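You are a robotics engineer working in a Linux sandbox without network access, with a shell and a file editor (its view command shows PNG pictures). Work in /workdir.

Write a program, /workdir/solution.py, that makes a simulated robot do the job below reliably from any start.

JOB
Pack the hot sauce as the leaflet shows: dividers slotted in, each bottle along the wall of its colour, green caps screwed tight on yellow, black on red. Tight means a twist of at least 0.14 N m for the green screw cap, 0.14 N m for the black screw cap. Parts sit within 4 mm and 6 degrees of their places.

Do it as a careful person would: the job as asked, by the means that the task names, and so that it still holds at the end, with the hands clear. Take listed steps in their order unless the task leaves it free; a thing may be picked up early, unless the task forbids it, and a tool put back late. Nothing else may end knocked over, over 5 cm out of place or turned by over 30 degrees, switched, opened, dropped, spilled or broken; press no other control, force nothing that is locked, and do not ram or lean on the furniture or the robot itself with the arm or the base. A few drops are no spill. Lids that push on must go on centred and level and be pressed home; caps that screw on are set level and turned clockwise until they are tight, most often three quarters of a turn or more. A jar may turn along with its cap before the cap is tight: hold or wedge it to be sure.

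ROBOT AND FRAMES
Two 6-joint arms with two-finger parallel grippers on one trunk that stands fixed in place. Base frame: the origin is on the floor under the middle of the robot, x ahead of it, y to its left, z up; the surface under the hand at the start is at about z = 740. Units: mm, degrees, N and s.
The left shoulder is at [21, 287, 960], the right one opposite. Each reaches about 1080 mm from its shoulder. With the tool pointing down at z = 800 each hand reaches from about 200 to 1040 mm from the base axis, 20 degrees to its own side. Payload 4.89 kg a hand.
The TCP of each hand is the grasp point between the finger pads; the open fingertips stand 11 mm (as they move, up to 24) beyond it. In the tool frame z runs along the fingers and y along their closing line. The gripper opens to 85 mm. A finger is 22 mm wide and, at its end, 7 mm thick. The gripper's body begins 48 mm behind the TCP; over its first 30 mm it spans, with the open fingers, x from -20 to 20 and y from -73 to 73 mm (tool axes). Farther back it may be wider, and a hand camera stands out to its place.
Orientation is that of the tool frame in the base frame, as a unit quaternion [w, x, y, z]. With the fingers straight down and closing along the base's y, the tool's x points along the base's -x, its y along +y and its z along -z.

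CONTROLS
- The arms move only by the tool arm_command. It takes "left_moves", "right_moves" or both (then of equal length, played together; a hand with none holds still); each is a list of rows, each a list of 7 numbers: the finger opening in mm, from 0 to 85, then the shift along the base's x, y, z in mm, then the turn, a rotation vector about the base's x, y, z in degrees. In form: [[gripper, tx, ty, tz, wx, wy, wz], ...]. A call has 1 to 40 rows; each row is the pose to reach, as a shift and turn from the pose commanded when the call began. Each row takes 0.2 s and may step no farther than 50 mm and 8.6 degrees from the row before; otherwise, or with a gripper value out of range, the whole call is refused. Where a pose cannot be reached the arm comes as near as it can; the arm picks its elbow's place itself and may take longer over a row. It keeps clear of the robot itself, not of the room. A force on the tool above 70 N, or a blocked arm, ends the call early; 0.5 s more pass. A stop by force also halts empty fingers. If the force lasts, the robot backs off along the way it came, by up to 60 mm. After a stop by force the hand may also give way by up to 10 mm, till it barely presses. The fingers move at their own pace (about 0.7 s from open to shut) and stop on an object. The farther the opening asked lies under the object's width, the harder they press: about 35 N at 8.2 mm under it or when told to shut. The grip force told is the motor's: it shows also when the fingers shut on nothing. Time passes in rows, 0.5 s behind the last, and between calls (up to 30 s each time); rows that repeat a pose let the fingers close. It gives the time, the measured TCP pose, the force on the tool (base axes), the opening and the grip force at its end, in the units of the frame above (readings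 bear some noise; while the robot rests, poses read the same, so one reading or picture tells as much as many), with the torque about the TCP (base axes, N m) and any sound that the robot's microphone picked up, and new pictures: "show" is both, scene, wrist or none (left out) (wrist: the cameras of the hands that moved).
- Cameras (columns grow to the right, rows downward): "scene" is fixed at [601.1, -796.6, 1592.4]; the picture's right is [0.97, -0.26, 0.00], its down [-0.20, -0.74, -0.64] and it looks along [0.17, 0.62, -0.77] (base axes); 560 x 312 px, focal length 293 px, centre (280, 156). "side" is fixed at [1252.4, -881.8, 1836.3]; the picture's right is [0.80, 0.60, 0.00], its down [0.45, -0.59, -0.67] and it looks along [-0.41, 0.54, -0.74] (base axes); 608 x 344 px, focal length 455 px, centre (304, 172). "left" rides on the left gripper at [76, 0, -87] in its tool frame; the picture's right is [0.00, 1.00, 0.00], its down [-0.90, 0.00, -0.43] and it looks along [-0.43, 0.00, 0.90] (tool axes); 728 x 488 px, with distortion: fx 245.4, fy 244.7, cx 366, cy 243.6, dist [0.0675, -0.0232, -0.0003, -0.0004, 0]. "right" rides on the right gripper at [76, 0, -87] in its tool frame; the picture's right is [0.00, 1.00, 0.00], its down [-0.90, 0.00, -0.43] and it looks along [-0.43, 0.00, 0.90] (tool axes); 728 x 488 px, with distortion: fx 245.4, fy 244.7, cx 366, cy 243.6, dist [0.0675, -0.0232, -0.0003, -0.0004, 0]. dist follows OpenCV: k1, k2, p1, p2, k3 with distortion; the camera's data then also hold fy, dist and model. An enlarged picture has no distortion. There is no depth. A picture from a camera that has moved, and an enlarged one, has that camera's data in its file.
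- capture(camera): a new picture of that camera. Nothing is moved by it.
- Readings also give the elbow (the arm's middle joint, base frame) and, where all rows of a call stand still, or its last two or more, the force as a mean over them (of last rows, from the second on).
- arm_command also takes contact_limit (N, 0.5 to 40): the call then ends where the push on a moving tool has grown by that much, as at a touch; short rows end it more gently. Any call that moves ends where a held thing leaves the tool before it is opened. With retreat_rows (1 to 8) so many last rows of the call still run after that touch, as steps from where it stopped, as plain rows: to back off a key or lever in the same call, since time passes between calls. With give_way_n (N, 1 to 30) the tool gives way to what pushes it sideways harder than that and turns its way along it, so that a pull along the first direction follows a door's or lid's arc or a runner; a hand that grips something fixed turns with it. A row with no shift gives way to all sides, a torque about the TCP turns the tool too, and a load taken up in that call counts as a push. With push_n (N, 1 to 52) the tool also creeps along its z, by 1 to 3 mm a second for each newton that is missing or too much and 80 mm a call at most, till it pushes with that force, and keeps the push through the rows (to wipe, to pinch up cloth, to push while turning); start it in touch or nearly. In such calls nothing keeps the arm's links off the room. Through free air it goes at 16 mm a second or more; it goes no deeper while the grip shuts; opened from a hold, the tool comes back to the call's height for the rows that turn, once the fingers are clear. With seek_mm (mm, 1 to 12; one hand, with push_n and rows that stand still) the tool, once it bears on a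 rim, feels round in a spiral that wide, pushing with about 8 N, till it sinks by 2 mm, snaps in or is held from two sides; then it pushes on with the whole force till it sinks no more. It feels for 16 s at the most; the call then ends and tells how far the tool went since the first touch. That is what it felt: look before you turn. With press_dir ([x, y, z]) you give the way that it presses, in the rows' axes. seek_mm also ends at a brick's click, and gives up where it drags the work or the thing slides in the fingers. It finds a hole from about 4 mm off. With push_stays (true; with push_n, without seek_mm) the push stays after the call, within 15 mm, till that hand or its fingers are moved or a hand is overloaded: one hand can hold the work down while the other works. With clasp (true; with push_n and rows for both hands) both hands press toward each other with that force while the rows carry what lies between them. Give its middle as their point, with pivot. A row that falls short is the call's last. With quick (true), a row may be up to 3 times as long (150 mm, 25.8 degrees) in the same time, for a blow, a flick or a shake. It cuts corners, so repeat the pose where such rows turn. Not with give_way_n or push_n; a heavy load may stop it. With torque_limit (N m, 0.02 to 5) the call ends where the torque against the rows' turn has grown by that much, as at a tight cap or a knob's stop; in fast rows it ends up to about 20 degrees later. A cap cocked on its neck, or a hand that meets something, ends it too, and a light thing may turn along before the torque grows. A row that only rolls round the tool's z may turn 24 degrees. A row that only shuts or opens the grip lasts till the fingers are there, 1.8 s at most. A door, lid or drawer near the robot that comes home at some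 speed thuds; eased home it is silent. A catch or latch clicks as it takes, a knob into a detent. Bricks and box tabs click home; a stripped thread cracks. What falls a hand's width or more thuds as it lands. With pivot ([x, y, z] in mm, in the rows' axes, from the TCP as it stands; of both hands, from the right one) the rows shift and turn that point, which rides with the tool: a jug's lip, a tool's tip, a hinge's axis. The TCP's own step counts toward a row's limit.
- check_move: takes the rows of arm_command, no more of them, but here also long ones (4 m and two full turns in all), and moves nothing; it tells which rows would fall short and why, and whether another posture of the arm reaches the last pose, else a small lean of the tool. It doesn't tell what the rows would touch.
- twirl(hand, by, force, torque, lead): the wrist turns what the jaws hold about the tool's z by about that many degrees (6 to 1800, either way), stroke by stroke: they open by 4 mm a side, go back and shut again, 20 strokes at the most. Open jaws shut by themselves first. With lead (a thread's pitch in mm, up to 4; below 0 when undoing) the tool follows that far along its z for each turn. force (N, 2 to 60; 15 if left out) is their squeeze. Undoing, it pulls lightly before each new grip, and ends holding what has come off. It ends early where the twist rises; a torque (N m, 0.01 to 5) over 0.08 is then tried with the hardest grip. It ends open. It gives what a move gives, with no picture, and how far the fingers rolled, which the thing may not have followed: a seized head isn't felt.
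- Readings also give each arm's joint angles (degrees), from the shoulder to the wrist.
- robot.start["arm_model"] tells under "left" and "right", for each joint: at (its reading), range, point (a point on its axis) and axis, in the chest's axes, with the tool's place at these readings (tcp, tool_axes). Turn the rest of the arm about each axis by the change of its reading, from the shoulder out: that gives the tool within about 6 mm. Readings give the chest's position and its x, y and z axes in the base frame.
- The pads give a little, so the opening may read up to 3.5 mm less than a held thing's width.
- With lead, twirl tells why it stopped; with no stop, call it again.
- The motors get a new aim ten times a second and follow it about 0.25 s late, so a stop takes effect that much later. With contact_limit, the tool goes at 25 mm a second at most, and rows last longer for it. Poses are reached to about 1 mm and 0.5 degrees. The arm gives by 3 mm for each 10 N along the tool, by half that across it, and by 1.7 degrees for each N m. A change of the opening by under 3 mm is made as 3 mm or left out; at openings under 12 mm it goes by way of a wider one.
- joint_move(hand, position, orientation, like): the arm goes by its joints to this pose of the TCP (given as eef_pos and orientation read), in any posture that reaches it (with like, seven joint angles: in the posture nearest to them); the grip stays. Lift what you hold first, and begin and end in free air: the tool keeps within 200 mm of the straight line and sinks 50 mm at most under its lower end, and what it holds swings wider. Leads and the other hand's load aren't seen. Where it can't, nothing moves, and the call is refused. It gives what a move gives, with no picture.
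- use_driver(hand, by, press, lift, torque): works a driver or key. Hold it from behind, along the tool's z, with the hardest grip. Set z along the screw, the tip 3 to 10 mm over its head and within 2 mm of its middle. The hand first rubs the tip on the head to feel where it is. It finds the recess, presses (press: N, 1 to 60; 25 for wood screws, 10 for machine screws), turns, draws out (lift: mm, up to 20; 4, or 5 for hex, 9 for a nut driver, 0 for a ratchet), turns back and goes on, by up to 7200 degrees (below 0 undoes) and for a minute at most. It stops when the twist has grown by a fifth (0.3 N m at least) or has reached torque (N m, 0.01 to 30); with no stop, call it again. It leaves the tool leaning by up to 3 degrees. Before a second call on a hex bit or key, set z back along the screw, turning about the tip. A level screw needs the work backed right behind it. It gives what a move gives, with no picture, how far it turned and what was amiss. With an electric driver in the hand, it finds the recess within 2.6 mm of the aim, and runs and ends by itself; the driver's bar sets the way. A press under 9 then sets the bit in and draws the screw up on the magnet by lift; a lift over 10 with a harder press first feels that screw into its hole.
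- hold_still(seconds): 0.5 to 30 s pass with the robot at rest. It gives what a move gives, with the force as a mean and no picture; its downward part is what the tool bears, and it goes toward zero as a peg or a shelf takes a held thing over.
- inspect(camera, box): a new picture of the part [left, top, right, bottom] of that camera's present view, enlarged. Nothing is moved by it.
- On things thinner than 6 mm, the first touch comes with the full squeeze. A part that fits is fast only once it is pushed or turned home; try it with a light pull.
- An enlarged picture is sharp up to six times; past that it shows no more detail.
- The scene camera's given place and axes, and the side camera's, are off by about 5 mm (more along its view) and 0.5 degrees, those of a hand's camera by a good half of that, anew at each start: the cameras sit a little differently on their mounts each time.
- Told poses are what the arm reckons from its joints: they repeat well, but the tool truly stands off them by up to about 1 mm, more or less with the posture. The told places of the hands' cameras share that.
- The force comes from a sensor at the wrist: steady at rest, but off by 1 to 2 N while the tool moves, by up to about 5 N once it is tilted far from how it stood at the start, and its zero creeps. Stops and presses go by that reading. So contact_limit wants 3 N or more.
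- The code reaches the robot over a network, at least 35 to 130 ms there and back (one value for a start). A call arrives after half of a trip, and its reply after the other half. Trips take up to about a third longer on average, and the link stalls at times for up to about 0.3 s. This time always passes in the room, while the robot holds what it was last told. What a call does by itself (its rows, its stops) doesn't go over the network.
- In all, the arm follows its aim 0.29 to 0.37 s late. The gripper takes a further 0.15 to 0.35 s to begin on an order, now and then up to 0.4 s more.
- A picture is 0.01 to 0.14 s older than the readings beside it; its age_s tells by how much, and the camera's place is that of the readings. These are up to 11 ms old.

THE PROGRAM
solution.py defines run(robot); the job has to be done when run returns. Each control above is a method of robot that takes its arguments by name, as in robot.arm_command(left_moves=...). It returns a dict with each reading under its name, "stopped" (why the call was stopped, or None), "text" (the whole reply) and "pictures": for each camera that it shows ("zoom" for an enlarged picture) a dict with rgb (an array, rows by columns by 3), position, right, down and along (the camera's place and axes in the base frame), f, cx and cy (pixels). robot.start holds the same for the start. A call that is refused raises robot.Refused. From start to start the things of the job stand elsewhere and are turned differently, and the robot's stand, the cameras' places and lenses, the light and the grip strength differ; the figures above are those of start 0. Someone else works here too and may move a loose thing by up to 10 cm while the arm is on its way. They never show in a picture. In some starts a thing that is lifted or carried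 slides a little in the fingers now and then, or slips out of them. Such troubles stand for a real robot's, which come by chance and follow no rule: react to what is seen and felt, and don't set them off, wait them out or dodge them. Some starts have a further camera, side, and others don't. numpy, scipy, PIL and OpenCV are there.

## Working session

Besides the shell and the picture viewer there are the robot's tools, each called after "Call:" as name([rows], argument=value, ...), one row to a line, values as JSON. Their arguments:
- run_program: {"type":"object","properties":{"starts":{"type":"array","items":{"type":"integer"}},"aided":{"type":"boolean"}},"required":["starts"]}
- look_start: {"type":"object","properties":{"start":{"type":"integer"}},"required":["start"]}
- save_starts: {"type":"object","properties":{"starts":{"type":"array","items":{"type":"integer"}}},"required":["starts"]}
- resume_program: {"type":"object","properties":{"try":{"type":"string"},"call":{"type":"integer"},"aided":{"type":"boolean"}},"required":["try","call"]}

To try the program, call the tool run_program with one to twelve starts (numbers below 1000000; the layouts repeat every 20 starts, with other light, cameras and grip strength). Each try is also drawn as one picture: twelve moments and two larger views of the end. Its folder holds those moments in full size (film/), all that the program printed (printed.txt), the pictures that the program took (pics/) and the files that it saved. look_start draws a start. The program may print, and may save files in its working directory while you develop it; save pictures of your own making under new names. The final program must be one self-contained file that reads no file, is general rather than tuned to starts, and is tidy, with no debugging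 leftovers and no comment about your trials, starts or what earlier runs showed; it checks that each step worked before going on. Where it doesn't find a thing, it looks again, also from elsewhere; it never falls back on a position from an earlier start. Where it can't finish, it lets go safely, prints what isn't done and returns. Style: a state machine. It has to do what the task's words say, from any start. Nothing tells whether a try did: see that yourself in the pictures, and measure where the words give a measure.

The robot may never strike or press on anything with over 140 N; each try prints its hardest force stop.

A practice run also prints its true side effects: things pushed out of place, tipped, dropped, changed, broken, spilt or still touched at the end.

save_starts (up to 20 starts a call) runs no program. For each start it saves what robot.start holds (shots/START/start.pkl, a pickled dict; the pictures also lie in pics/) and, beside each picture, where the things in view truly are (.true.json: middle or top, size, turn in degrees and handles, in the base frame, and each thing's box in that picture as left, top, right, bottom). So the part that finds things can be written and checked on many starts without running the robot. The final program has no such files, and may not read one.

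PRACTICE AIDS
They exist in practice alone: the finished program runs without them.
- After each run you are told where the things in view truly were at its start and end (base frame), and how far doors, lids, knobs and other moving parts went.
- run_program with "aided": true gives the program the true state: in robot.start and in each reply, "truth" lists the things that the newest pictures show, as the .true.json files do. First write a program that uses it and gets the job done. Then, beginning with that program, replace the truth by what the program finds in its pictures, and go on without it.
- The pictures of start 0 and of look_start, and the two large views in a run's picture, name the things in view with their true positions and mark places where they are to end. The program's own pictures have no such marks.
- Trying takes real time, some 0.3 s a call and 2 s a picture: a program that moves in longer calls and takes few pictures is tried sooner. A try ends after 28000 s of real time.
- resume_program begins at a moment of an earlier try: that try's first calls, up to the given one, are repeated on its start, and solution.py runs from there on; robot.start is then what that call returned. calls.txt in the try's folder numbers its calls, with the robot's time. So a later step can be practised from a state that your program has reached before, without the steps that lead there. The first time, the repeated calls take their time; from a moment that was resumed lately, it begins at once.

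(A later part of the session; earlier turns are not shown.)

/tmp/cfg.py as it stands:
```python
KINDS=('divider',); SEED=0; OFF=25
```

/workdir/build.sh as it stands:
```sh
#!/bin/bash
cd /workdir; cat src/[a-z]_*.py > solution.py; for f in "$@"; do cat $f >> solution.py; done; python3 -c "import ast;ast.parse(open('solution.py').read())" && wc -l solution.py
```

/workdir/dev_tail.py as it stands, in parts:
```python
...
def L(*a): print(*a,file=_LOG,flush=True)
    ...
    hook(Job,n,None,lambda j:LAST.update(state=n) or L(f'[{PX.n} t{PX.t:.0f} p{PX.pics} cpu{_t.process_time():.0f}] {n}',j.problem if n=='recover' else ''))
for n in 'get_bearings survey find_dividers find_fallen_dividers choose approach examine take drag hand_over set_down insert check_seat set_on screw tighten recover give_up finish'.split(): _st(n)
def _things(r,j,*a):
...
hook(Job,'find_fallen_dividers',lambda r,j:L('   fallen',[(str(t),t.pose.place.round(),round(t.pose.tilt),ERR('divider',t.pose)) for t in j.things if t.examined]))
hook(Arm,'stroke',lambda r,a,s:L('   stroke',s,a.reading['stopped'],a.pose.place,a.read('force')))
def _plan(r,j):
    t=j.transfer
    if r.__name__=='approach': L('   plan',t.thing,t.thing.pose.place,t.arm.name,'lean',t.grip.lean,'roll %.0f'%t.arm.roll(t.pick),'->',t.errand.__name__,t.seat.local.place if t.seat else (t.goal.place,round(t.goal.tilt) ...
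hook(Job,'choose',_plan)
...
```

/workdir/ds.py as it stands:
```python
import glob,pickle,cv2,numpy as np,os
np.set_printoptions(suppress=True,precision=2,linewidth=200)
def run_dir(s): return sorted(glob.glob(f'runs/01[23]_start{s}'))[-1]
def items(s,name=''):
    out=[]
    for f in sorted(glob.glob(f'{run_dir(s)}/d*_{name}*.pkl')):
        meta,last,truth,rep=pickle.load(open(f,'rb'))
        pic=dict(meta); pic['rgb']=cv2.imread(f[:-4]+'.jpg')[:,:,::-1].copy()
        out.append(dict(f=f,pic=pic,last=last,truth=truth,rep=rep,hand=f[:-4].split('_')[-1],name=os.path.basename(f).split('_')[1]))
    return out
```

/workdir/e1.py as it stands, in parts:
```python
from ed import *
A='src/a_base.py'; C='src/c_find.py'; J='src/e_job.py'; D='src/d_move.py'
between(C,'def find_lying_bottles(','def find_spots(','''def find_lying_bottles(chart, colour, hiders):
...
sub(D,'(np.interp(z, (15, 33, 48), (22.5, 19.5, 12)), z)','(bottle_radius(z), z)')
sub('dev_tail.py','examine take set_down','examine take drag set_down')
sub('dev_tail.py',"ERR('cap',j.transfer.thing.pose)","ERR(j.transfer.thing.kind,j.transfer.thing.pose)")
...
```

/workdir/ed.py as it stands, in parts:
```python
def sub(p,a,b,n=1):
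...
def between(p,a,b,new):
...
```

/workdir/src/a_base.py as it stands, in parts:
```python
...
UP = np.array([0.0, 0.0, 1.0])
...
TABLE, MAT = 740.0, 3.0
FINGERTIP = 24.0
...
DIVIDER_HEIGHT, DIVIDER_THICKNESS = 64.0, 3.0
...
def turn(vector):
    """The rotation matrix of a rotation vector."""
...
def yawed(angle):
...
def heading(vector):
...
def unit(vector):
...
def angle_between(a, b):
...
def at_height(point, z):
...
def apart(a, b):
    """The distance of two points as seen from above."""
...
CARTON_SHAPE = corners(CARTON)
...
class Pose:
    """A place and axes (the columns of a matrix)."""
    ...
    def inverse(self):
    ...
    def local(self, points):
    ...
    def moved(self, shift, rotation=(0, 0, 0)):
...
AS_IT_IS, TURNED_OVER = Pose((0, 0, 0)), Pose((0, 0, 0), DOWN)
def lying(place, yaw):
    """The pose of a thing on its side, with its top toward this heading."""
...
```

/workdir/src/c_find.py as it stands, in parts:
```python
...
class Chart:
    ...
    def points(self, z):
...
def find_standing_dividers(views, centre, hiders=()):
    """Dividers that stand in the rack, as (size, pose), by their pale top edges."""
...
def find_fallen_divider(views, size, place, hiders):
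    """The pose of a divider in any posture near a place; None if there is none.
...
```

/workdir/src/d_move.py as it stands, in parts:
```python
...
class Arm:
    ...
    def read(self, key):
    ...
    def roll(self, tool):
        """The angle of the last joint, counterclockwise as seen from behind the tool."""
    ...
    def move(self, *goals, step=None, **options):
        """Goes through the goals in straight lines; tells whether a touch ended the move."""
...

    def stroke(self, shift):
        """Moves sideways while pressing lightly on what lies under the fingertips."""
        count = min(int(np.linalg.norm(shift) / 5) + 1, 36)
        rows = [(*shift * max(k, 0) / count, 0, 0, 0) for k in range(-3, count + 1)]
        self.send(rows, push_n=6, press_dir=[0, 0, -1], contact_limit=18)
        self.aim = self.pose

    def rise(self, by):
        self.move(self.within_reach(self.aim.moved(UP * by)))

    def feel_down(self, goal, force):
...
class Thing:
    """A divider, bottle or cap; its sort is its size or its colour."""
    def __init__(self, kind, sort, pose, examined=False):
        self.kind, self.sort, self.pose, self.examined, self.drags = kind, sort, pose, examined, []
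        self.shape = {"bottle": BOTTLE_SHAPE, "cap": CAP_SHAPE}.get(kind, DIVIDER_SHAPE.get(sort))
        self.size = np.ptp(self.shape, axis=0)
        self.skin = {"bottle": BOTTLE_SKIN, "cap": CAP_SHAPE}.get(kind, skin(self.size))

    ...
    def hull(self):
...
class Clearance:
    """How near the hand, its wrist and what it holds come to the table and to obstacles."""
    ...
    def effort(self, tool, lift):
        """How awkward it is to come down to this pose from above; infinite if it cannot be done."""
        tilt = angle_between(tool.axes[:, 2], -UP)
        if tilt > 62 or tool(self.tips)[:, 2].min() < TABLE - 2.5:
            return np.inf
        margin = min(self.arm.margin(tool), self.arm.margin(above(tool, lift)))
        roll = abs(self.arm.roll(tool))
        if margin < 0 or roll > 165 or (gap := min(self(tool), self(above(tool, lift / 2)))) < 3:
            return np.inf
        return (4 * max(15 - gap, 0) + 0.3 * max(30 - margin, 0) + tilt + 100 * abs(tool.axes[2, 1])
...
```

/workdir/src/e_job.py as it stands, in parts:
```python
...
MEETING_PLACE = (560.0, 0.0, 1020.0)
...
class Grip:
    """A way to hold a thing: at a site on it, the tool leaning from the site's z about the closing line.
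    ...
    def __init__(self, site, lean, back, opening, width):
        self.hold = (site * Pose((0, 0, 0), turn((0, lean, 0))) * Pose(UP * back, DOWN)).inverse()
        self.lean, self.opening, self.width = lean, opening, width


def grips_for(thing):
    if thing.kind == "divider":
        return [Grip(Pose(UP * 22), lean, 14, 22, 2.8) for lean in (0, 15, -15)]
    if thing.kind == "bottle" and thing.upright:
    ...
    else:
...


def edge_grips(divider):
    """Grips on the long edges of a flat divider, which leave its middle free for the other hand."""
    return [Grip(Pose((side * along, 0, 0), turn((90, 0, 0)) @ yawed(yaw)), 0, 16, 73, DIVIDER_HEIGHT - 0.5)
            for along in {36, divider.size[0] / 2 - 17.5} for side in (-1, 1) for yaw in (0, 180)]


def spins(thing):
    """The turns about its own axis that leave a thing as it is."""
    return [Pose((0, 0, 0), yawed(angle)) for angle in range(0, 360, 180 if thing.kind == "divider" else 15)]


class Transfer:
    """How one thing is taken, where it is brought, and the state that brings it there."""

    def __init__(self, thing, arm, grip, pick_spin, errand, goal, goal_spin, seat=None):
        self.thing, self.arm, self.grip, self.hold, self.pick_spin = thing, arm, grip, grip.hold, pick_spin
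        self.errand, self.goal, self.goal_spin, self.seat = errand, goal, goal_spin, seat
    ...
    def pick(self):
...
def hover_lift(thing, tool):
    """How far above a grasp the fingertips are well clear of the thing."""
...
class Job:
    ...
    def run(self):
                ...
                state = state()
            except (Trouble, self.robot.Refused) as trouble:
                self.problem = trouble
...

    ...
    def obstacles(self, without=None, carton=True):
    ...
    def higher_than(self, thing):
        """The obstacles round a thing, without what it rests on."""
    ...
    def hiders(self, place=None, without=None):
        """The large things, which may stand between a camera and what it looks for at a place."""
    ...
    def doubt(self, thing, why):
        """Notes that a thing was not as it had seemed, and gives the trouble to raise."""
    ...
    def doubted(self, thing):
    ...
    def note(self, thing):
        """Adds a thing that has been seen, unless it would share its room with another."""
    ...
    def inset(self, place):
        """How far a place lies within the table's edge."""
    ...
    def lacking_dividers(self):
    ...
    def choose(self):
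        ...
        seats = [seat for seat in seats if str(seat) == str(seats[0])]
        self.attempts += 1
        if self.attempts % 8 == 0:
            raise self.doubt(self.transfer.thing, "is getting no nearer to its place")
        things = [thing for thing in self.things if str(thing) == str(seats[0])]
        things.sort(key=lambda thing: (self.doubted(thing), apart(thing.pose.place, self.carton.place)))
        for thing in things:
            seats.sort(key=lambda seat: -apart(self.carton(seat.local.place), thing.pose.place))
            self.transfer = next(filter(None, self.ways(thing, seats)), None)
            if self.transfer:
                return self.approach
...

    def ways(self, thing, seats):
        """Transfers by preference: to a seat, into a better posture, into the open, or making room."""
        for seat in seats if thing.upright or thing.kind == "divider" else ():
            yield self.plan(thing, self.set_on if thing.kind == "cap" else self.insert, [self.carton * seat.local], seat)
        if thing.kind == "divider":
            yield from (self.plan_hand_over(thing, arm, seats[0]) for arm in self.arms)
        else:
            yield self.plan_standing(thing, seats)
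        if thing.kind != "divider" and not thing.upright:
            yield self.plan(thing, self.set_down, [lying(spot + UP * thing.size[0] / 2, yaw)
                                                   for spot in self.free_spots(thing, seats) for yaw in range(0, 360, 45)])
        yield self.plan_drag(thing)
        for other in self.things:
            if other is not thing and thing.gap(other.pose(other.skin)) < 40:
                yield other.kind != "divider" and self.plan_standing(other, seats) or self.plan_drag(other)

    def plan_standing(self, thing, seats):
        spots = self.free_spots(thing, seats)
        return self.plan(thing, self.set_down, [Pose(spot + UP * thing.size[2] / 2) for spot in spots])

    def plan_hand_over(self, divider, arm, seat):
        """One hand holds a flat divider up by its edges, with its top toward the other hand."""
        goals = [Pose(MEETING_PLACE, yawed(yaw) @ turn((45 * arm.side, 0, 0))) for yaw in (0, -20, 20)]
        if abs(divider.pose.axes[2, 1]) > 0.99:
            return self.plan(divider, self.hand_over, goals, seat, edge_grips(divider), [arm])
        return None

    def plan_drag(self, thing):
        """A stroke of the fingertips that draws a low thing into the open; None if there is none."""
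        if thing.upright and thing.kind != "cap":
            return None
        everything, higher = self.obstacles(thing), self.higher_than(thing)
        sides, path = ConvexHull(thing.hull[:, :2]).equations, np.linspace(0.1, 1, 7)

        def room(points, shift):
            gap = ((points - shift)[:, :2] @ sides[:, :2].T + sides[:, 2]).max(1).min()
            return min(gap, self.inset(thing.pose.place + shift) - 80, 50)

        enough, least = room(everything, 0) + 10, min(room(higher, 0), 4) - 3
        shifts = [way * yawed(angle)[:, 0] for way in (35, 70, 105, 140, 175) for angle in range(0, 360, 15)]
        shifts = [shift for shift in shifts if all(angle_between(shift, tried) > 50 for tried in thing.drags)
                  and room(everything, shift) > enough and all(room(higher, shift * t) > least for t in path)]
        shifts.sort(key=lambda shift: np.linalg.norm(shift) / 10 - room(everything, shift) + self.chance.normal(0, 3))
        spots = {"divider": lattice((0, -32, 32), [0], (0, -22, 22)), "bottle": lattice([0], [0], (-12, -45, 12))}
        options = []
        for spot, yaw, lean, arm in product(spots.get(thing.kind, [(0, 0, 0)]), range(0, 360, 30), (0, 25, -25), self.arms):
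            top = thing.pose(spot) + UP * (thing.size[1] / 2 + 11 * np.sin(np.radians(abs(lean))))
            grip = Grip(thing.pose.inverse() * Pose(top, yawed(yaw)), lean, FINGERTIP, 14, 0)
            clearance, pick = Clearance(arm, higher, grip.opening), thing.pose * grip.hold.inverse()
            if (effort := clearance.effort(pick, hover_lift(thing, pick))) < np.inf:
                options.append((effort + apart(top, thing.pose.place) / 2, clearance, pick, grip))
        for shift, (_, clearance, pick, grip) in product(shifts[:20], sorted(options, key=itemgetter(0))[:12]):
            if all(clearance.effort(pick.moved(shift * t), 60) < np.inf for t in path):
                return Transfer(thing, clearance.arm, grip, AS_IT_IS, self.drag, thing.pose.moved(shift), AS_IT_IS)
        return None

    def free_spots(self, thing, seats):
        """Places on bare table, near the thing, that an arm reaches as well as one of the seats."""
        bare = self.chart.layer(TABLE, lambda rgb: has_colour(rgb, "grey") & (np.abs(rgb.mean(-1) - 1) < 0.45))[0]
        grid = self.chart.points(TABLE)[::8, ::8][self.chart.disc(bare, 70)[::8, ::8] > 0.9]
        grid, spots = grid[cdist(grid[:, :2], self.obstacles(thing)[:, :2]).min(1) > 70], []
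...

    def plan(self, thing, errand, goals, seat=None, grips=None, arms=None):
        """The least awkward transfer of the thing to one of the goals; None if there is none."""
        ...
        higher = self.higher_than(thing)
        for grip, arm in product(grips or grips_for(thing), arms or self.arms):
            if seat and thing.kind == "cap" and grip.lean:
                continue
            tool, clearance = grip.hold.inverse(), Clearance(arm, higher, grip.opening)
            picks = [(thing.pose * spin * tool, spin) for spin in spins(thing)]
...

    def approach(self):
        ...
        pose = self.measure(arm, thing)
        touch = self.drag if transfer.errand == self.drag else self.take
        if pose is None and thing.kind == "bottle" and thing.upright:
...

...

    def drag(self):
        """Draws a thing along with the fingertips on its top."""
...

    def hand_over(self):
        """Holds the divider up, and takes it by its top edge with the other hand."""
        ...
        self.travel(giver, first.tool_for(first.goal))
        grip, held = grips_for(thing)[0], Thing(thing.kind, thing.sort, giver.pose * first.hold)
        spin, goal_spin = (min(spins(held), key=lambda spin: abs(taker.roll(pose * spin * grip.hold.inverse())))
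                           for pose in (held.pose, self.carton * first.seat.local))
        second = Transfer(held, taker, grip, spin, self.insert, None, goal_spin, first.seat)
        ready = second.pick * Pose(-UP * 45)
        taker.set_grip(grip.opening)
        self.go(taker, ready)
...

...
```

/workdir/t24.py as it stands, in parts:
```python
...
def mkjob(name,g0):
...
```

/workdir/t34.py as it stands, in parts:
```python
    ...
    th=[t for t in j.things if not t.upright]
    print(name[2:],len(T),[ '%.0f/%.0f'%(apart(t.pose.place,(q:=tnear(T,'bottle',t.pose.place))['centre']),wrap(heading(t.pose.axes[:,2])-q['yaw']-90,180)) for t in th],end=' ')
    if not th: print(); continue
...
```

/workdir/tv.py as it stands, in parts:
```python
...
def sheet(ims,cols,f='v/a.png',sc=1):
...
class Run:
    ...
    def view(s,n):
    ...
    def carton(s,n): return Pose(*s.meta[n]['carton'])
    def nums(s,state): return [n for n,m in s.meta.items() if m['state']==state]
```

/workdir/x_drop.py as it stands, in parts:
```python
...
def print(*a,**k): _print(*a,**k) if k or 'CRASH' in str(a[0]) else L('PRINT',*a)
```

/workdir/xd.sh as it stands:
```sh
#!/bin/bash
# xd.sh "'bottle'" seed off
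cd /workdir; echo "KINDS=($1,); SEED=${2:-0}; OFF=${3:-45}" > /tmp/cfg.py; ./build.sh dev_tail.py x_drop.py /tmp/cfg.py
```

View /workdir/v/a.png

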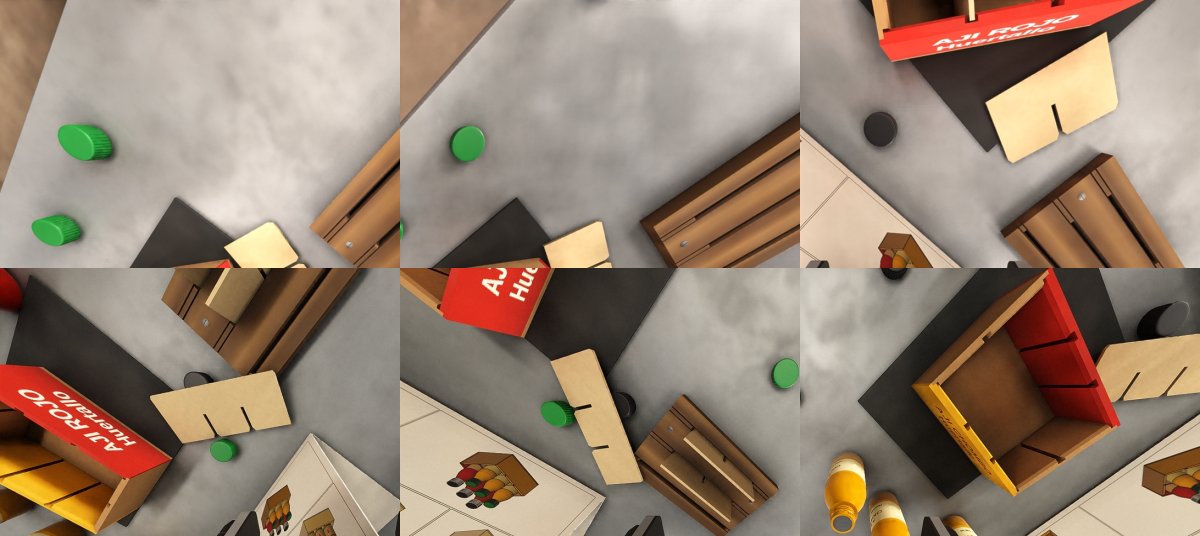

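```bash
cd /workdir && python3 - <<'E'
from ed import *
J='src/e_job.py'
between(J,'def edge_grips','def spins','''def edge_grips(divider):
    """Grips on the long edges of a divider that lies flat or is propped up a little."""
    pose, grips = divider.pose, []
    across = pose.axes[:, 2]
    bank = across[2] if abs(across[2]) < 0.14 else 0
    closing = unit(at_height(across, 0)) + UP * bank
    x = unit(np.cross(closing, UP))
    axes = np.c_[x, unit(closing), np.cross(x, unit(closing))]
    width = DIVIDER_HEIGHT * across @ axes[:, 1]
    for along, yaw in product(np.linspace(-1, 1, 9) * (divider.size[0] / 2 - 13), (0, 180)):
        middle = pose((along, 0, 0)) - UP * abs(across[2] - bank) * DIVIDER_HEIGHT / 2
        grips.append(Grip(pose.inverse() * Pose(middle, axes @ yawed(yaw)), 0, 16, width + 9, width))
    return grips if abs(pose.axes[2, 1]) > 0.88 else []


''')
between(J,'    def plan_hand_over','    def free_spots','''    def plan_hand_over(self, divider, arm, seat):
        """One hand holds a flat divider up by its edges, with its top toward the other hand."""
        goals = [Pose(MEETING_PLACE, yawed(yaw) @ turn((45 * arm.side, 0, 0))) for yaw in (0, -20, 20)]
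        return self.plan(divider, self.hand_over, edge_grips(divider), goals, seat, [arm])

    def plan_push(self, thing):
        """A push with the fingertips that brings a low thing into the open; None if there is none."""
        if thing.upright and thing.kind != "cap":
            return None
        everything, higher = self.obstacles(thing), self.higher_than(thing)
        sides, path = ConvexHull(thing.hull[:, :2]).equations, np.linspace(0, 1, 7)

        def gap(points):
            return (points[:, :2] @ sides[:, :2].T + sides[:, 2]).max(1)

        def room(points, shift):
            return min(gap(points - shift).min(), self.inset(thing.pose.place + shift) - 80, 50)

        enough, least = room(everything, 0) + 8, min(room(higher, 0), 4) - 5
        shifts = [way * yawed(angle)[:, 0] for way in (30, 60, 90, 130) for angle in range(0, 360, 15)]
        shifts = [shift for shift in shifts if all(angle_between(shift, tried) > 50 for tried in thing.pushes)
                  and room(everything, shift) > enough and all(room(higher, shift * t) > least for t in path)]
        shifts.sort(key=lambda shift: np.linalg.norm(shift) / 10 - room(everything, shift) + self.chance.normal(0, 3))
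        level = thing.hull[:, 2].min() + {"divider": -1, "cap": 5, "bottle": 35}[thing.kind]
        for margin, shift in product((16, -4) if thing.kind == "bottle" else (16,), shifts):
            line = at_height(thing.pose.place, level) - np.outer(range(150), unit(shift))
            tips, options = line[np.argmax(gap(line) > margin)], []
            for yaw, lean, arm in product(range(0, 360, 90), ((0, 0, 0), (0, 20, 0), (20, 0, 0), (-20, 0, 0)), self.arms):
                site = Pose(tips, yawed(heading(shift)) @ turn(lean) @ yawed(yaw))
                grip = Grip(thing.pose.inverse() * site, 0, FINGERTIP + np.abs(lean).max() / 8, 0.0, 0.0)
                transfer = Transfer(thing, arm, grip, AS_IT_IS, self.push, thing.pose.moved(shift), AS_IT_IS)
                clearance = Clearance(arm, higher, 0)
                efforts = (clearance.effort(transfer.pick.moved(shift * t), 60) for t in path)
                if all(effort < np.inf for effort in efforts):
                    options.append((clearance.effort(transfer.pick, 60), transfer))
            if options:
                return min(options, key=itemgetter(0))[1]
        return None

''')
between(J,'    def ways(self','    def plan_hand_over','''    def ways(self, thing, seats):
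        """Transfers by preference: to a seat, into a better posture, into the open, or making room."""
        errand, grips = self.set_on if thing.kind == "cap" else self.insert, grips_for(thing)
        for seat in seats if thing.upright or thing.kind == "divider" else ():
            straight = grips[:1] if thing.kind == "cap" else grips
            yield self.plan(thing, errand, straight, [self.carton * seat.local], seat)
        if thing.kind == "divider":
            yield from (self.plan_hand_over(thing, arm, seats[0]) for arm in self.arms)
        else:
            yield self.plan_standing(thing, seats)
        if thing.kind != "divider" and not thing.upright:
            spots = [spot + UP * thing.size[0] / 2 for spot in self.free_spots(thing, seats)]
            yield self.plan(thing, self.set_down, grips, [lying(*way) for way in product(spots, range(0, 360, 45))])
        yield self.plan_push(thing)
        for other in self.things:
            if other is not thing and thing.gap(other.pose(other.skin)) < 40:
                yield other.kind != "divider" and self.plan_standing(other, seats) or self.plan_push(other)

    def plan_standing(self, thing, seats):
        goals = [Pose(spot + UP * thing.size[2] / 2) for spot in self.free_spots(thing, seats)]
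        return self.plan(thing, self.set_down, grips_for(thing), goals)

''')
sub(J,'def plan(self, thing, errand, goals, seat=None, grips=None, arms=None):','def plan(self, thing, errand, grips, goals, seat=None, arms=None):')
sub(J,'''product(grips or grips_for(thing), arms or self.arms):
            if seat and thing.kind == "cap" and grip.lean:
                continue
''','''product(grips, arms or self.arms):
''')
sub(J,'        self.lean, self.opening, self.width = lean, opening, width','        self.site, self.opening, self.width = site, opening, width')
sub(J,'touch = self.drag if transfer.errand == self.drag else self.take','touch = self.push if transfer.errand == self.push else self.take')
between(J,'    def drag(self):','    def hand_over','''    def push(self):
        """Lowers the shut fingers behind a thing and pushes it along, as far as it goes freely."""
        transfer = self.transfer
        arm, thing = transfer.arm, transfer.thing
        thing.pushes.append(transfer.goal.place - thing.pose.place)
        arm.move(transfer.hover)
        arm.feel_down(transfer.pick, 4)
        start = arm.pose.moved(UP * 0.5)
        arm.move(start.moved(thing.pushes[-1] + 9 * unit(thing.pushes[-1])), step=5, contact_limit=9)
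        shift = at_height(arm.pose.place - start.place, 0)
        thing.pose = thing.pose.moved(shift - 9 * unit(shift))
        arm.move(arm.aim.moved(UP * 60 - 6 * unit(shift)))
        return self.examine

''')
sub(J,'''        grip, held = grips_for(thing)[0], Thing(thing.kind, thing.sort, giver.pose * first.hold)
        spin, goal_spin = (min(spins(held), key=lambda spin: abs(taker.roll(pose * spin * grip.hold.inverse())))
                           for pose in (held.pose, self.carton * first.seat.local))
''','''        grip, held = grips_for(thing)[0], Thing(thing.kind, thing.sort, giver.pose * first.hold)
        spin, goal_spin = (min(spins(held), key=lambda spin: abs(taker.roll(pose * spin * grip.hold.inverse())))
                           for pose in (held.pose, self.carton * first.seat.local))
        taken = (held.pose * spin).local(giver.pose.place)[0]
        grip = divider_grip(0, np.copysign(max(36 - abs(taken), 0), -taken))
''')
sub(J,'[Grip(Pose(UP * 22), lean, 14, 22, 2.8) for lean in (0, 15, -15)]','[divider_grip(lean) for lean in (0, 15, -15)]')
sub(J,'def grips_for(thing):','''def divider_grip(lean, along=0):
    return Grip(Pose((along, 0, 22)), lean, 14, 22, 2.8)


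def grips_for(thing):''')
sub(J,'        self.site, self.opening, self.width = site, opening, width','        self.opening, self.width = opening, width')
between(J,'        self.attempts += 1\n','        for thing in things:','''        things = [thing for thing in self.things if str(thing) == str(seats[0])]
        things.sort(key=lambda thing: (self.doubted(thing), apart(thing.pose.place, self.carton.place)))
        self.attempts += 1
        if things and self.attempts % 8 == 0:
            raise self.doubt(things[0], "is getting no nearer to its place")
''')
sub('src/d_move.py','self.examined, self.drags','self.examined, self.pushes')
between('src/d_move.py','    def stroke(self','    def rise(','')
sub('src/d_move.py','< TABLE - 2.5:','< TABLE - 4.5:')
sub('dev_tail.py','take drag hand_over','take push hand_over')
sub('dev_tail.py',"\nhook(Arm,'stroke',lambda r,a,s:L('   stroke',s,a.reading['stopped'],a.pose.place,a.read('force')))","\nhook(Job,'push',lambda r,j:L('   pushed',j.transfer.thing.pushes[-1],'to',j.transfer.thing.pose.place))")
sub('dev_tail.py',"'lean',t.grip.lean,","'lean %.0f'%angle_between(t.pick.axes[:,2],-UP),")
E
cat > t38.py <<'E'
from t24 import *
import re
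def job(name,g0):
    j=mkjob(name,g0); R=Run(name); ns=[n for n in R.nums('find_dividers') if n>g0][:3]
    for size,pose in find_standing_dividers([R.view(n) for n in ns],j.rack.place,[j.carton(CARTON_SHAPE)]): j.note(Thing('divider',size,pose))
    V=[R.view(n) for n in [n for n in R.nums('find_fallen_dividers') if n>g0][:4]]; T=R.meta[ns[0]]['truth']; p=at_height([t for t in T if 'divider' in t['name'] and t['tilt']>8][0]['centre'],765)
    for size in j.lacking_dividers(): j.things.append(Thing('divider',size,find_fallen_divider(V,size,p,j.hiders(p))))
    return j
def show(j,t):
    print('  ',t.thing,t.errand.__name__,t.arm.name,'tilt %.0f'%angle_between(t.pick.axes[:,2],-UP),t.thing.pose.local(t.pick.place).round(),'gap %.0f'%Clearance(t.arm,j.higher_than(t.thing),t.grip.opening)(t.pick),(t.goal.place-t.thing.pose.place).round()) if t else print('   none')
if __name__=='__main__':
  for name,g0 in (('032_start13',183),('032_start24',57),('031_start0',120)):
    j=job(name,g0); th=j.things[-1]; j.things=[t for t in j.things if str(t)!=str(th) or t is th or t.kind!='divider' or name!='x']; seats=[s for s in j.seats if not s.filled]; t0=time.time()
    print(name,th); show(j,next(filter(None,j.ways(th,seats)),None)); show(j,j.plan_push(th)); print('   %.1fs'%(time.time()-t0))
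  for name,g0 in (('021_start8',177),('027_start29',243),('027_start38',280)):
    j=mkjob(name,g0); th=[t for t in j.things if not t.upright][0]; seats=[s for s in j.seats if not s.filled]; t0=time.time()
    print(name,th); show(j,next(filter(None,j.ways(th,seats)),None)); show(j,j.plan_push(th)); print('   %.1fs'%(time.time()-t0))
E
python3 t38.py
```

```text
032_start13 short divider
   short divider push right tilt 0 [70. 16. 15.] gap 22 [-113.   65.    0.]
   short divider push left tilt 20 [74. 16. 28.] gap 18 [-21.  21.   0.]
   1.1s
032_start24 long divider
   long divider hand_over left tilt 0 [-66.   8.  -2.] gap 14 [-245. -210.  266.]
   long divider push left tilt 20 [-86.  11. -18.] gap 9 [64. 64.  0.]
   0.6s
031_start0 short divider
   short divider push left tilt 0 [-70.  21. -26.] gap 16 [  0. -60.   0.]
   short divider push left tilt 0 [-69.  22. -48.] gap 4 [ -8. -29.   0.]
   0.8s
021_start8 red bottle
   red bottle set_down right tilt 30 [-11.  -0.  -6.] gap 22 [-225.    6.   48.]
   none
   4.1s
027_start29 red bottle
   red bottle push right tilt 20 [-39.   1.  87.] gap 3 [ -34. -126.    0.]
   red bottle push right tilt 20 [-39.   1.  87.] gap 3 [ -34. -126.    0.]
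   4.6s
027_start38 red bottle
   yellow bottle set_down right tilt 0 [ 0.  0. 78.] gap 71 [-135.  -21.    0.]
   none
   9.3s
```

```bash
cd /workdir && cat > t39.py <<'E'
from t38 import *
for name,g0 in (('032_start13',183),('031_start0',120)):
    j=job(name,g0); th=j.things[-1]; H=j.higher_than(th); print(name,th.pose.place,th.pose.yaw)
    for arm in j.arms:
        o=[]
        for g in edge_grips(th):
            p=th.pose*g.hold.inverse(); c=Clearance(arm,H,g.opening); o.append('%.0f/%.0f/%s'%(c(p),arm.roll(p),'%.0f'%c.effort(p,hover_lift(th,p))))
        print(' '.join(o))
        goals = [Pose(MEETING_PLACE, yawed(yaw) @ turn((45 * arm.side, 0, 0))) for yaw in (0, -20, 20)]
        print([['%.0f/%.0f'%(c.effort(t:=G*s*g.hold.inverse(),25),arm.roll(t)) for G in goals[:1] for s in spins(th)] for g in edge_grips(th)[:2]])
E
python3 t39.py
```

```text
032_start13 [710.4   32.28 743.65] -18.376994356952526
0/-179/inf 0/1/inf 0/-179/inf 0/1/inf 0/-179/inf 0/1/inf 0/-179/inf 0/1/inf 0/-179/inf 0/1/inf 0/-179/inf 0/1/inf 0/-179/inf 0/1/inf 0/-179/inf 0/1/inf 0/-179/inf 0/1/inf
[['133/-164', 'inf/132'], ['129/16', 'inf/-48']]
0/133/inf 0/-47/inf 0/134/inf 0/-46/inf 0/134/inf 0/-46/inf 0/135/inf 0/-45/inf 0/135/inf 0/-45/inf 0/136/inf 0/-44/inf 0/136/inf 0/-44/inf 0/137/inf 0/-43/inf 0/137/inf 0/-43/inf
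[['inf/52', '130/-16'], ['inf/-128', '135/164']]
031_start0 [711.69 156.79 741.13] -69.86476501860483
0/118/inf 0/-62/inf 0/119/inf 0/-61/inf 0/120/inf 0/-60/inf 0/120/inf 0/-60/inf 0/121/inf 0/-59/inf 0/122/inf 0/-58/inf 0/122/inf 0/-58/inf 0/123/inf 0/-57/inf 0/124/inf 0/-56/inf
[['133/-163', 'inf/132'], ['129/17', 'inf/-48']]
0/75/inf 0/-105/inf 0/76/inf 0/-104/inf 0/76/inf 0/-104/inf 0/77/inf 0/-103/inf 0/78/inf 0/-102/inf 0/78/inf 0/-102/inf 0/79/inf 0/-101/inf 0/80/inf 0/-100/inf 0/80/inf 0/-100/inf
[['inf/52', '130/-15'], ['inf/-128', 'inf/165']]
```

```bash
cd /workdir && cat > t39.py <<'E'
from t38 import *
for name,g0 in (('032_start13',183),('031_start0',120)):
    j=job(name,g0); th=j.things[-1]; H=j.higher_than(th); print(name,th.pose.place,j.rack.place,j.rack.yaw,[(str(t),t.pose.place.round()) for t in j.things if apart(t.pose.place,th.pose.place)<130])
    for g in edge_grips(th)[::8]:
        p=th.pose*g.hold.inverse(); c=Clearance(j.arms[0],H,g.opening); d=np.linalg.norm(np.maximum(np.abs(p.local(H)[:,None]-c.middles)-c.halves,0),axis=2); k,b=np.unravel_index(d.argmin(),d.shape); print(g.opening,b,H[k].round(),p.local(H[k]).round())
E
python3 t39.py
```

```text
032_start13 [710.4   32.28 743.65] [762.5 195.  749. ] 89.99999999999999 [('short divider', array([710.,  32., 744.]))]
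72.999998769586 2 [644. -16. 788.] [ -7.  70. -24.]
72.999998769586 2 [680.  -7. 788.] [-16.  50. -25.]
72.999998769586 2 [714. -31. 788.] [-17.  62. -23.]
031_start0 [711.69 156.79 741.13] [815. 245. 749.] 89.99999999999999 [('green cap', array([617., 167., 748.])), ('green cap', array([675., 270., 748.])), ('black cap', array([615.,  98., 748.])), ('black cap', array([787., 124., 748.])), ('short divider', array([712., 157., 741.]))]
72.99999999999875 1 [750. 203. 758.] [ 10. -52.  -1.]
72.99999999999875 1 [762. 162. 758.] [ 12. -49.  -1.]
72.99999999999875 1 [778. 135. 757.] [  3. -55.  -0.]
```

```bash
cd /workdir && sed -i 's/except (Trouble, self.robot.Refused) as trouble:/except (Trouble, self.robot.Refused) as trouble:/' src/e_job.py && ./xd.sh "'divider'" 0 25
```

```text
1816 solution.py
```

Call:
run_program(starts=[24,13,0,19], aided=true)

```text
start 24: the program ran to its end; ended at 482 s after 254 calls; force stops 0; side effects: none; picture: runs/033_start24/film.png
truly, at the start (base frame, mm): sauce carton middle [702.0, 37.0, 777.0], turned 0.0 degrees; long divider middle [807.0, 350.0, 776.0], turned -90.0 degrees; short divider middle [765.0, 350.0, 776.0], turned -90.0 degrees; short divider middle [723.0, 350.0, 776.0], turned -90.0 degrees; yellow sauce bottle middle [832.0, -105.0, 810.0], turned -164.0 degrees; yellow sauce bottle middle [638.0, -151.0, 810.0], turned 108.0 degrees; yellow sauce bottle middle [719.0, -156.0, 810.0], turned -66.0 degrees; red sauce bottle middle [552.0, -238.0, 810.0], turned -76.0 degrees; red sauce bottle middle [563.0, 145.0, 810.0], turned -99.0 degrees; red sauce bottle middle [804.0, -223.0, 810.0], turned -173.0 degrees; green screw cap middle [599.0, 331.0, 748.0], turned 103.0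 degrees; green screw cap middle [520.0, -136.0, 748.0], turned -145.0 degrees; green screw cap middle [832.0, 161.0, 748.0], turned -41.0 degrees; black screw cap middle [767.0, 212.0, 748.0], turned 119.0 degrees; black screw cap middle [519.0, 38.0, 748.0], turned 13.0 degrees; black screw cap middle [546.0, 405.0, 748.0], turned -75.0 degrees
truly, at the end (base frame, mm): sauce carton middle [702.0, 37.0, 777.0], turned 0.0 degrees; long divider middle [749.0, 175.0, 755.0], turned -137.0 degrees; short divider middle [765.0, 350.0, 776.0], turned -90.0 degrees; short divider middle [723.0, 350.0, 776.0], turned -90.0 degrees; yellow sauce bottle middle [832.0, -105.0, 810.0], turned -164.0 degrees; yellow sauce bottle middle [638.0, -151.0, 810.0], turned 108.0 degrees; yellow sauce bottle middle [719.0, -156.0, 810.0], turned -66.0 degrees; red sauce bottle middle [552.0, -238.0, 810.0], turned -76.0 degrees; red sauce bottle middle [563.0, 145.0, 810.0], turned -99.0 degrees; red sauce bottle middle [804.0, -223.0, 810.0], turned -173.0 degrees; green screw cap middle [599.0, 331.0, 748.0], turned 103.0 degrees; green screw cap middle [520.0, -136.0, 748.0], turned -145.0 degrees; green screw cap middle [650.0, 590.0, 748.0], turned 63.0 degrees; black screw cap middle [737.0, 199.0, 748.0], turned 66.0 degrees; black screw cap middle [519.0, 38.0, 748.0], turned 13.0 degrees; black screw cap middle [546.0, 405.0, 748.0], turned -75.0 degrees

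start 13: the program ran to its end; ended at 438 s after 225 calls; force stops 0; side effects: none; picture: runs/033_start13/film.png
truly, at the start (base frame, mm): sauce carton middle [696.0, -88.0, 777.0], turned -35.0 degrees; long divider middle [807.0, 200.0, 776.0], turned -90.0 degrees; short divider middle [765.0, 200.0, 776.0], turned -90.0 degrees; short divider middle [723.0, 200.0, 776.0], turned -90.0 degrees; yellow sauce bottle middle [604.0, -408.0, 810.0], turned 105.0 degrees; yellow sauce bottle middle [760.0, -457.0, 810.0], turned -114.0 degrees; yellow sauce bottle middle [676.0, -310.0, 810.0], turned 106.0 degrees; red sauce bottle middle [890.0, -537.0, 810.0], turned -98.0 degrees; red sauce bottle middle [676.0, -492.0, 810.0], turned -82.0 degrees; red sauce bottle middle [842.0, -237.0, 810.0], turned 122.0 degrees; green screw cap middle [507.0, 24.0, 748.0], turned 81.0 degrees; green screw cap middle [515.0, -90.0, 748.0], turned 118.0 degrees; green screw cap middle [576.0, 330.0, 748.0], turned -177.0 degrees; black screw cap middle [843.0, -58.0, 748.0], turned -157.0 degrees; black screw cap middle [751.0, -293.0, 748.0], turned 90.0 degrees; black screw cap middle [488.0, 185.0, 748.0], turned -108.0 degrees
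truly, at the end (base frame, mm): sauce carton middle [696.0, -88.0, 777.0], turned -35.0 degrees; long divider middle [785.0, 189.0, 780.0], turned -91.0 degrees; short divider middle [763.0, 199.0, 776.0], turned -90.0 degrees; short divider middle [723.0, 200.0, 776.0], turned -90.0 degrees; yellow sauce bottle middle [604.0, -408.0, 810.0], turned 105.0 degrees; yellow sauce bottle middle [760.0, -457.0, 810.0], turned -114.0 degrees; yellow sauce bottle middle [676.0, -310.0, 810.0], turned 106.0 degrees; red sauce bottle middle [890.0, -537.0, 810.0], turned -98.0 degrees; red sauce bottle middle [676.0, -492.0, 810.0], turned -82.0 degrees; red sauce bottle middle [842.0, -237.0, 810.0], turned 122.0 degrees; green screw cap middle [507.0, 24.0, 748.0], turned 81.0 degrees; green screw cap middle [515.0, -90.0, 748.0], turned 118.0 degrees; green screw cap middle [576.0, 330.0, 748.0], turned -177.0 degrees; black screw cap middle [843.0, -58.0, 748.0], turned -157.0 degrees; black screw cap middle [751.0, -293.0, 748.0], turned 90.0 degrees; black screw cap middle [488.0, 185.0, 748.0], turned -108.0 degrees

start 0: the program ran to its end; ended at 496 s after 256 calls; force stops 0; side effects: none; picture: runs/033_start0/film.png
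truly, at the start (base frame, mm): sauce carton middle [729.0, -67.0, 777.0], turned -143.0 degrees; long divider middle [857.0, 250.0, 776.0], turned -90.0 degrees; short divider middle [815.0, 250.0, 776.0], turned -90.0 degrees; short divider middle [773.0, 250.0, 776.0], turned -90.0 degrees; yellow sauce bottle middle [604.0, -472.0, 810.0], turned -11.0 degrees; yellow sauce bottle middle [681.0, -263.0, 810.0], turned 41.0 degrees; yellow sauce bottle middle [568.0, -271.0, 810.0], turned -158.0 degrees; red sauce bottle middle [875.0, -340.0, 810.0], turned -100.0 degrees; red sauce bottle middle [887.0, -50.0, 810.0], turned -71.0 degrees; red sauce bottle middle [858.0, -467.0, 810.0], turned -93.0 degrees; green screw cap middle [616.0, 167.0, 748.0], turned -174.0 degrees; green screw cap middle [523.0, -184.0, 748.0], turned -161.0 degrees; green screw cap middle [674.0, 270.0, 748.0], turned 42.0 degrees; black screw cap middle [787.0, 125.0, 748.0], turned -169.0 degrees; black screw cap middle [812.0, -567.0, 748.0], turned 11.0 degrees; black screw cap middle [616.0, 98.0, 748.0], turned -119.0 degrees
truly, at the end (base frame, mm): sauce carton middle [729.0, -66.0, 777.0], turned -143.0 degrees; long divider middle [729.0, -65.0, 779.0], turned 37.0 degrees; short divider middle [750.0, -50.0, 779.0], turned -53.0 degrees; short divider middle [709.0, -81.0, 779.0], turned -53.0 degrees; yellow sauce bottle middle [604.0, -472.0, 810.0], turned -11.0 degrees; yellow sauce bottle middle [681.0, -263.0, 810.0], turned 41.0 degrees; yellow sauce bottle middle [568.0, -271.0, 810.0], turned -158.0 degrees; red sauce bottle middle [875.0, -340.0, 810.0], turned -100.0 degrees; red sauce bottle middle [887.0, -50.0, 810.0], turned -71.0 degrees; red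 sauce bottle middle [858.0, -467.0, 810.0], turned -93.0 degrees; green screw cap middle [616.0, 167.0, 748.0], turned -174.0 degrees; green screw cap middle [523.0, -184.0, 748.0], turned -161.0 degrees; green screw cap middle [674.0, 270.0, 748.0], turned 42.0 degrees; black screw cap middle [787.0, 125.0, 748.0], turned -169.0 degrees; black screw cap middle [812.0, -567.0, 748.0], turned 11.0 degrees; black screw cap middle [616.0, 98.0, 748.0], turned -119.0 degrees

start 19: the program ran to its end; ended at 485 s after 249 calls; force stops 0; side effects: none; picture: runs/033_start19/film.png
truly, at the start (base frame, mm): sauce carton middle [607.0, 10.0, 777.0], turned 100.0 degrees; long divider middle [757.0, 300.0, 776.0], turned -90.0 degrees; short divider middle [715.0, 300.0, 776.0], turned -90.0 degrees; short divider middle [673.0, 300.0, 776.0], turned -90.0 degrees; yellow sauce bottle middle [750.0, -263.0, 810.0], turned 35.0 degrees; yellow sauce bottle middle [472.0, -302.0, 810.0], turned 90.0 degrees; yellow sauce bottle middle [754.0, -186.0, 810.0], turned 167.0 degrees; red sauce bottle middle [800.0, -49.0, 810.0], turned 6.0 degrees; red sauce bottle middle [530.0, -468.0, 810.0], turned -43.0 degrees; red sauce bottle middle [616.0, -183.0, 810.0], turned -6.0 degrees; green screw cap middle [831.0, 339.0, 748.0], turned 54.0 degrees; green screw cap middle [675.0, -254.0, 748.0], turned 136.0 degrees; green screw cap middle [530.0, 223.0, 748.0], turned 72.0 degrees; black screw cap middle [586.0, 266.0, 748.0], turned -125.0 degrees; black screw cap middle [764.0, -119.0, 748.0], turned -46.0 degrees; black screw cap middle [509.0, 362.0, 748.0], turned 2.0 degrees
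truly, at the end (base frame, mm): sauce carton middle [607.0, 10.0, 777.0], turned 100.0 degrees; long divider middle [607.0, 11.0, 779.0], turned -80.0 degrees; short divider middle [603.0, 36.0, 779.0], turned 10.0 degrees; short divider middle [612.0, -15.0, 779.0], turned -170.0 degrees; yellow sauce bottle middle [750.0, -263.0, 810.0], turned 35.0 degrees; yellow sauce bottle middle [472.0, -302.0, 810.0], turned 90.0 degrees; yellow sauce bottle middle [754.0, -186.0, 810.0], turned 167.0 degrees; red sauce bottle middle [800.0, -49.0, 810.0], turned 6.0 degrees; red sauce bottle middle [530.0, -468.0, 810.0], turned -43.0 degrees; red sauce bottle middle [616.0, -183.0, 810.0], turned -6.0 degrees; green screw cap middle [831.0, 339.0, 748.0], turned 54.0 degrees; green screw cap middle [675.0, -254.0, 748.0], turned 136.0 degrees; green screw cap middle [530.0, 223.0, 748.0], turned 72.0 degrees; black screw cap middle [586.0, 266.0, 748.0], turned -125.0 degrees; black screw cap middle [764.0, -119.0, 748.0], turned -46.0 degrees; black screw cap middle [509.0, 362.0, 748.0], turned 2.0 degrees
```

```bash
cd /workdir && python3 sd.py 033
```

```text
033_start0 
  long at [804 120 908] -> [([807, 140, 777], 84)] hand_over/6 
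  short at [743 109 908] -> [([753, 152, 772], 3)] 
  short at [799 182 908] -> [([773, 216, 759], 90)] hand_over/1 
  left 12
033_start13 
  long at [782 133 908] -> [([785, 189, 780], 42)] #90:no long divider is within reach; #123:no long divider is within reach; #156:no long divider is within reach; #189:no long divider is within reach; 
  left 15
033_start19 
  long at [723 234 908] -> [([769, 245, 759], 90)] hand_over/1 
  short at [669 275 907] -> [([674, 301, 776], 1)] 
  short at [678 211 908] -> [([665, 269, 759], 90)] hand_over/0 
  left 12
033_start24 
  long at [755 193 908] -> [([802, 208, 754], 108)] push/0 set_down/0 #118:no long divider is within reach; #152:no long divider is within reach; #185:no long divider is within reach; #218:no long divider is within reach; 
  left 15
```

```bash
cd /workdir; F='plan|pushed|examined|fallen \[|recover'; grep -E "$F" runs/033_start13/log.txt | cut -c1-140 | head -5; echo; grep -E "$F" runs/033_start24/log.txt | cut -c1-140 | head -10; python3 - <<'E'
from tv import *
R=Run('033_start13'); ns=R.nums('find_fallen_dividers'); ims=[R.view(n).raw[:,:,::-1] for n in ns[:3]]
R=Run('033_start24'); ns=R.nums('find_fallen_dividers'); ims+=[R.view(n).raw[:,:,::-1] for n in ns[4:7]]
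sheet([cv2.resize(i,(400,268),interpolation=cv2.INTER_AREA) for i in ims],3)
E
```

```text
   plan long divider [806.7 199.9 775.6] left lean 0 roll -83 -> insert [0. 0. 2.]
[56 t117 p21 cpu21] recover dev drop
   fallen [('long divider', array([785., 189., 779.]), 42, 'err [ 0.3 -0.4 -0.6] yaw 0.1 ttilt 42')]
[90 t178 p36 cpu31] recover no long divider is within reach
   fallen [('long divider', array([785., 189., 779.]), 42, 'err [ 0.2 -0.3 -0.7] yaw 0.0 ttilt 42')]

   plan long divider [807.1 350.2 775.9] left lean 0 roll 85 -> insert [0. 0. 2.]
[56 t117 p21 cpu23] recover dev drop
   fallen [('long divider', array([802., 208., 754.]), 108, 'err [ 0.4  0.3 -0.3] yaw -0.4 ttilt 108')]
   plan long divider [802.4 208.3 753.7] left lean 0 roll 32 -> push (array([750.4, 178.3, 753.7]), 108)
   pushed [-51.8 -29.9   0. ] to [750.2 178.3 753.7]
   examined [750.  175.4 754.1] 108 err [ 1.   0.4 -0.9] yaw -0.3 ttilt 109
   plan green cap [832.5 160.5 748.5] left lean 0 roll -66 -> set_down (array([650. , 590. , 748.5]), 0)
[118 t235 p42 cpu39] recover no long divider is within reach
   fallen [('long divider', array([750., 175., 754.]), 108, 'err [ 0.8  0.3 -1. ] yaw -0.3 ttilt 109')]
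[152 t294 p57 cpu51] recover no long divider is within reach
```

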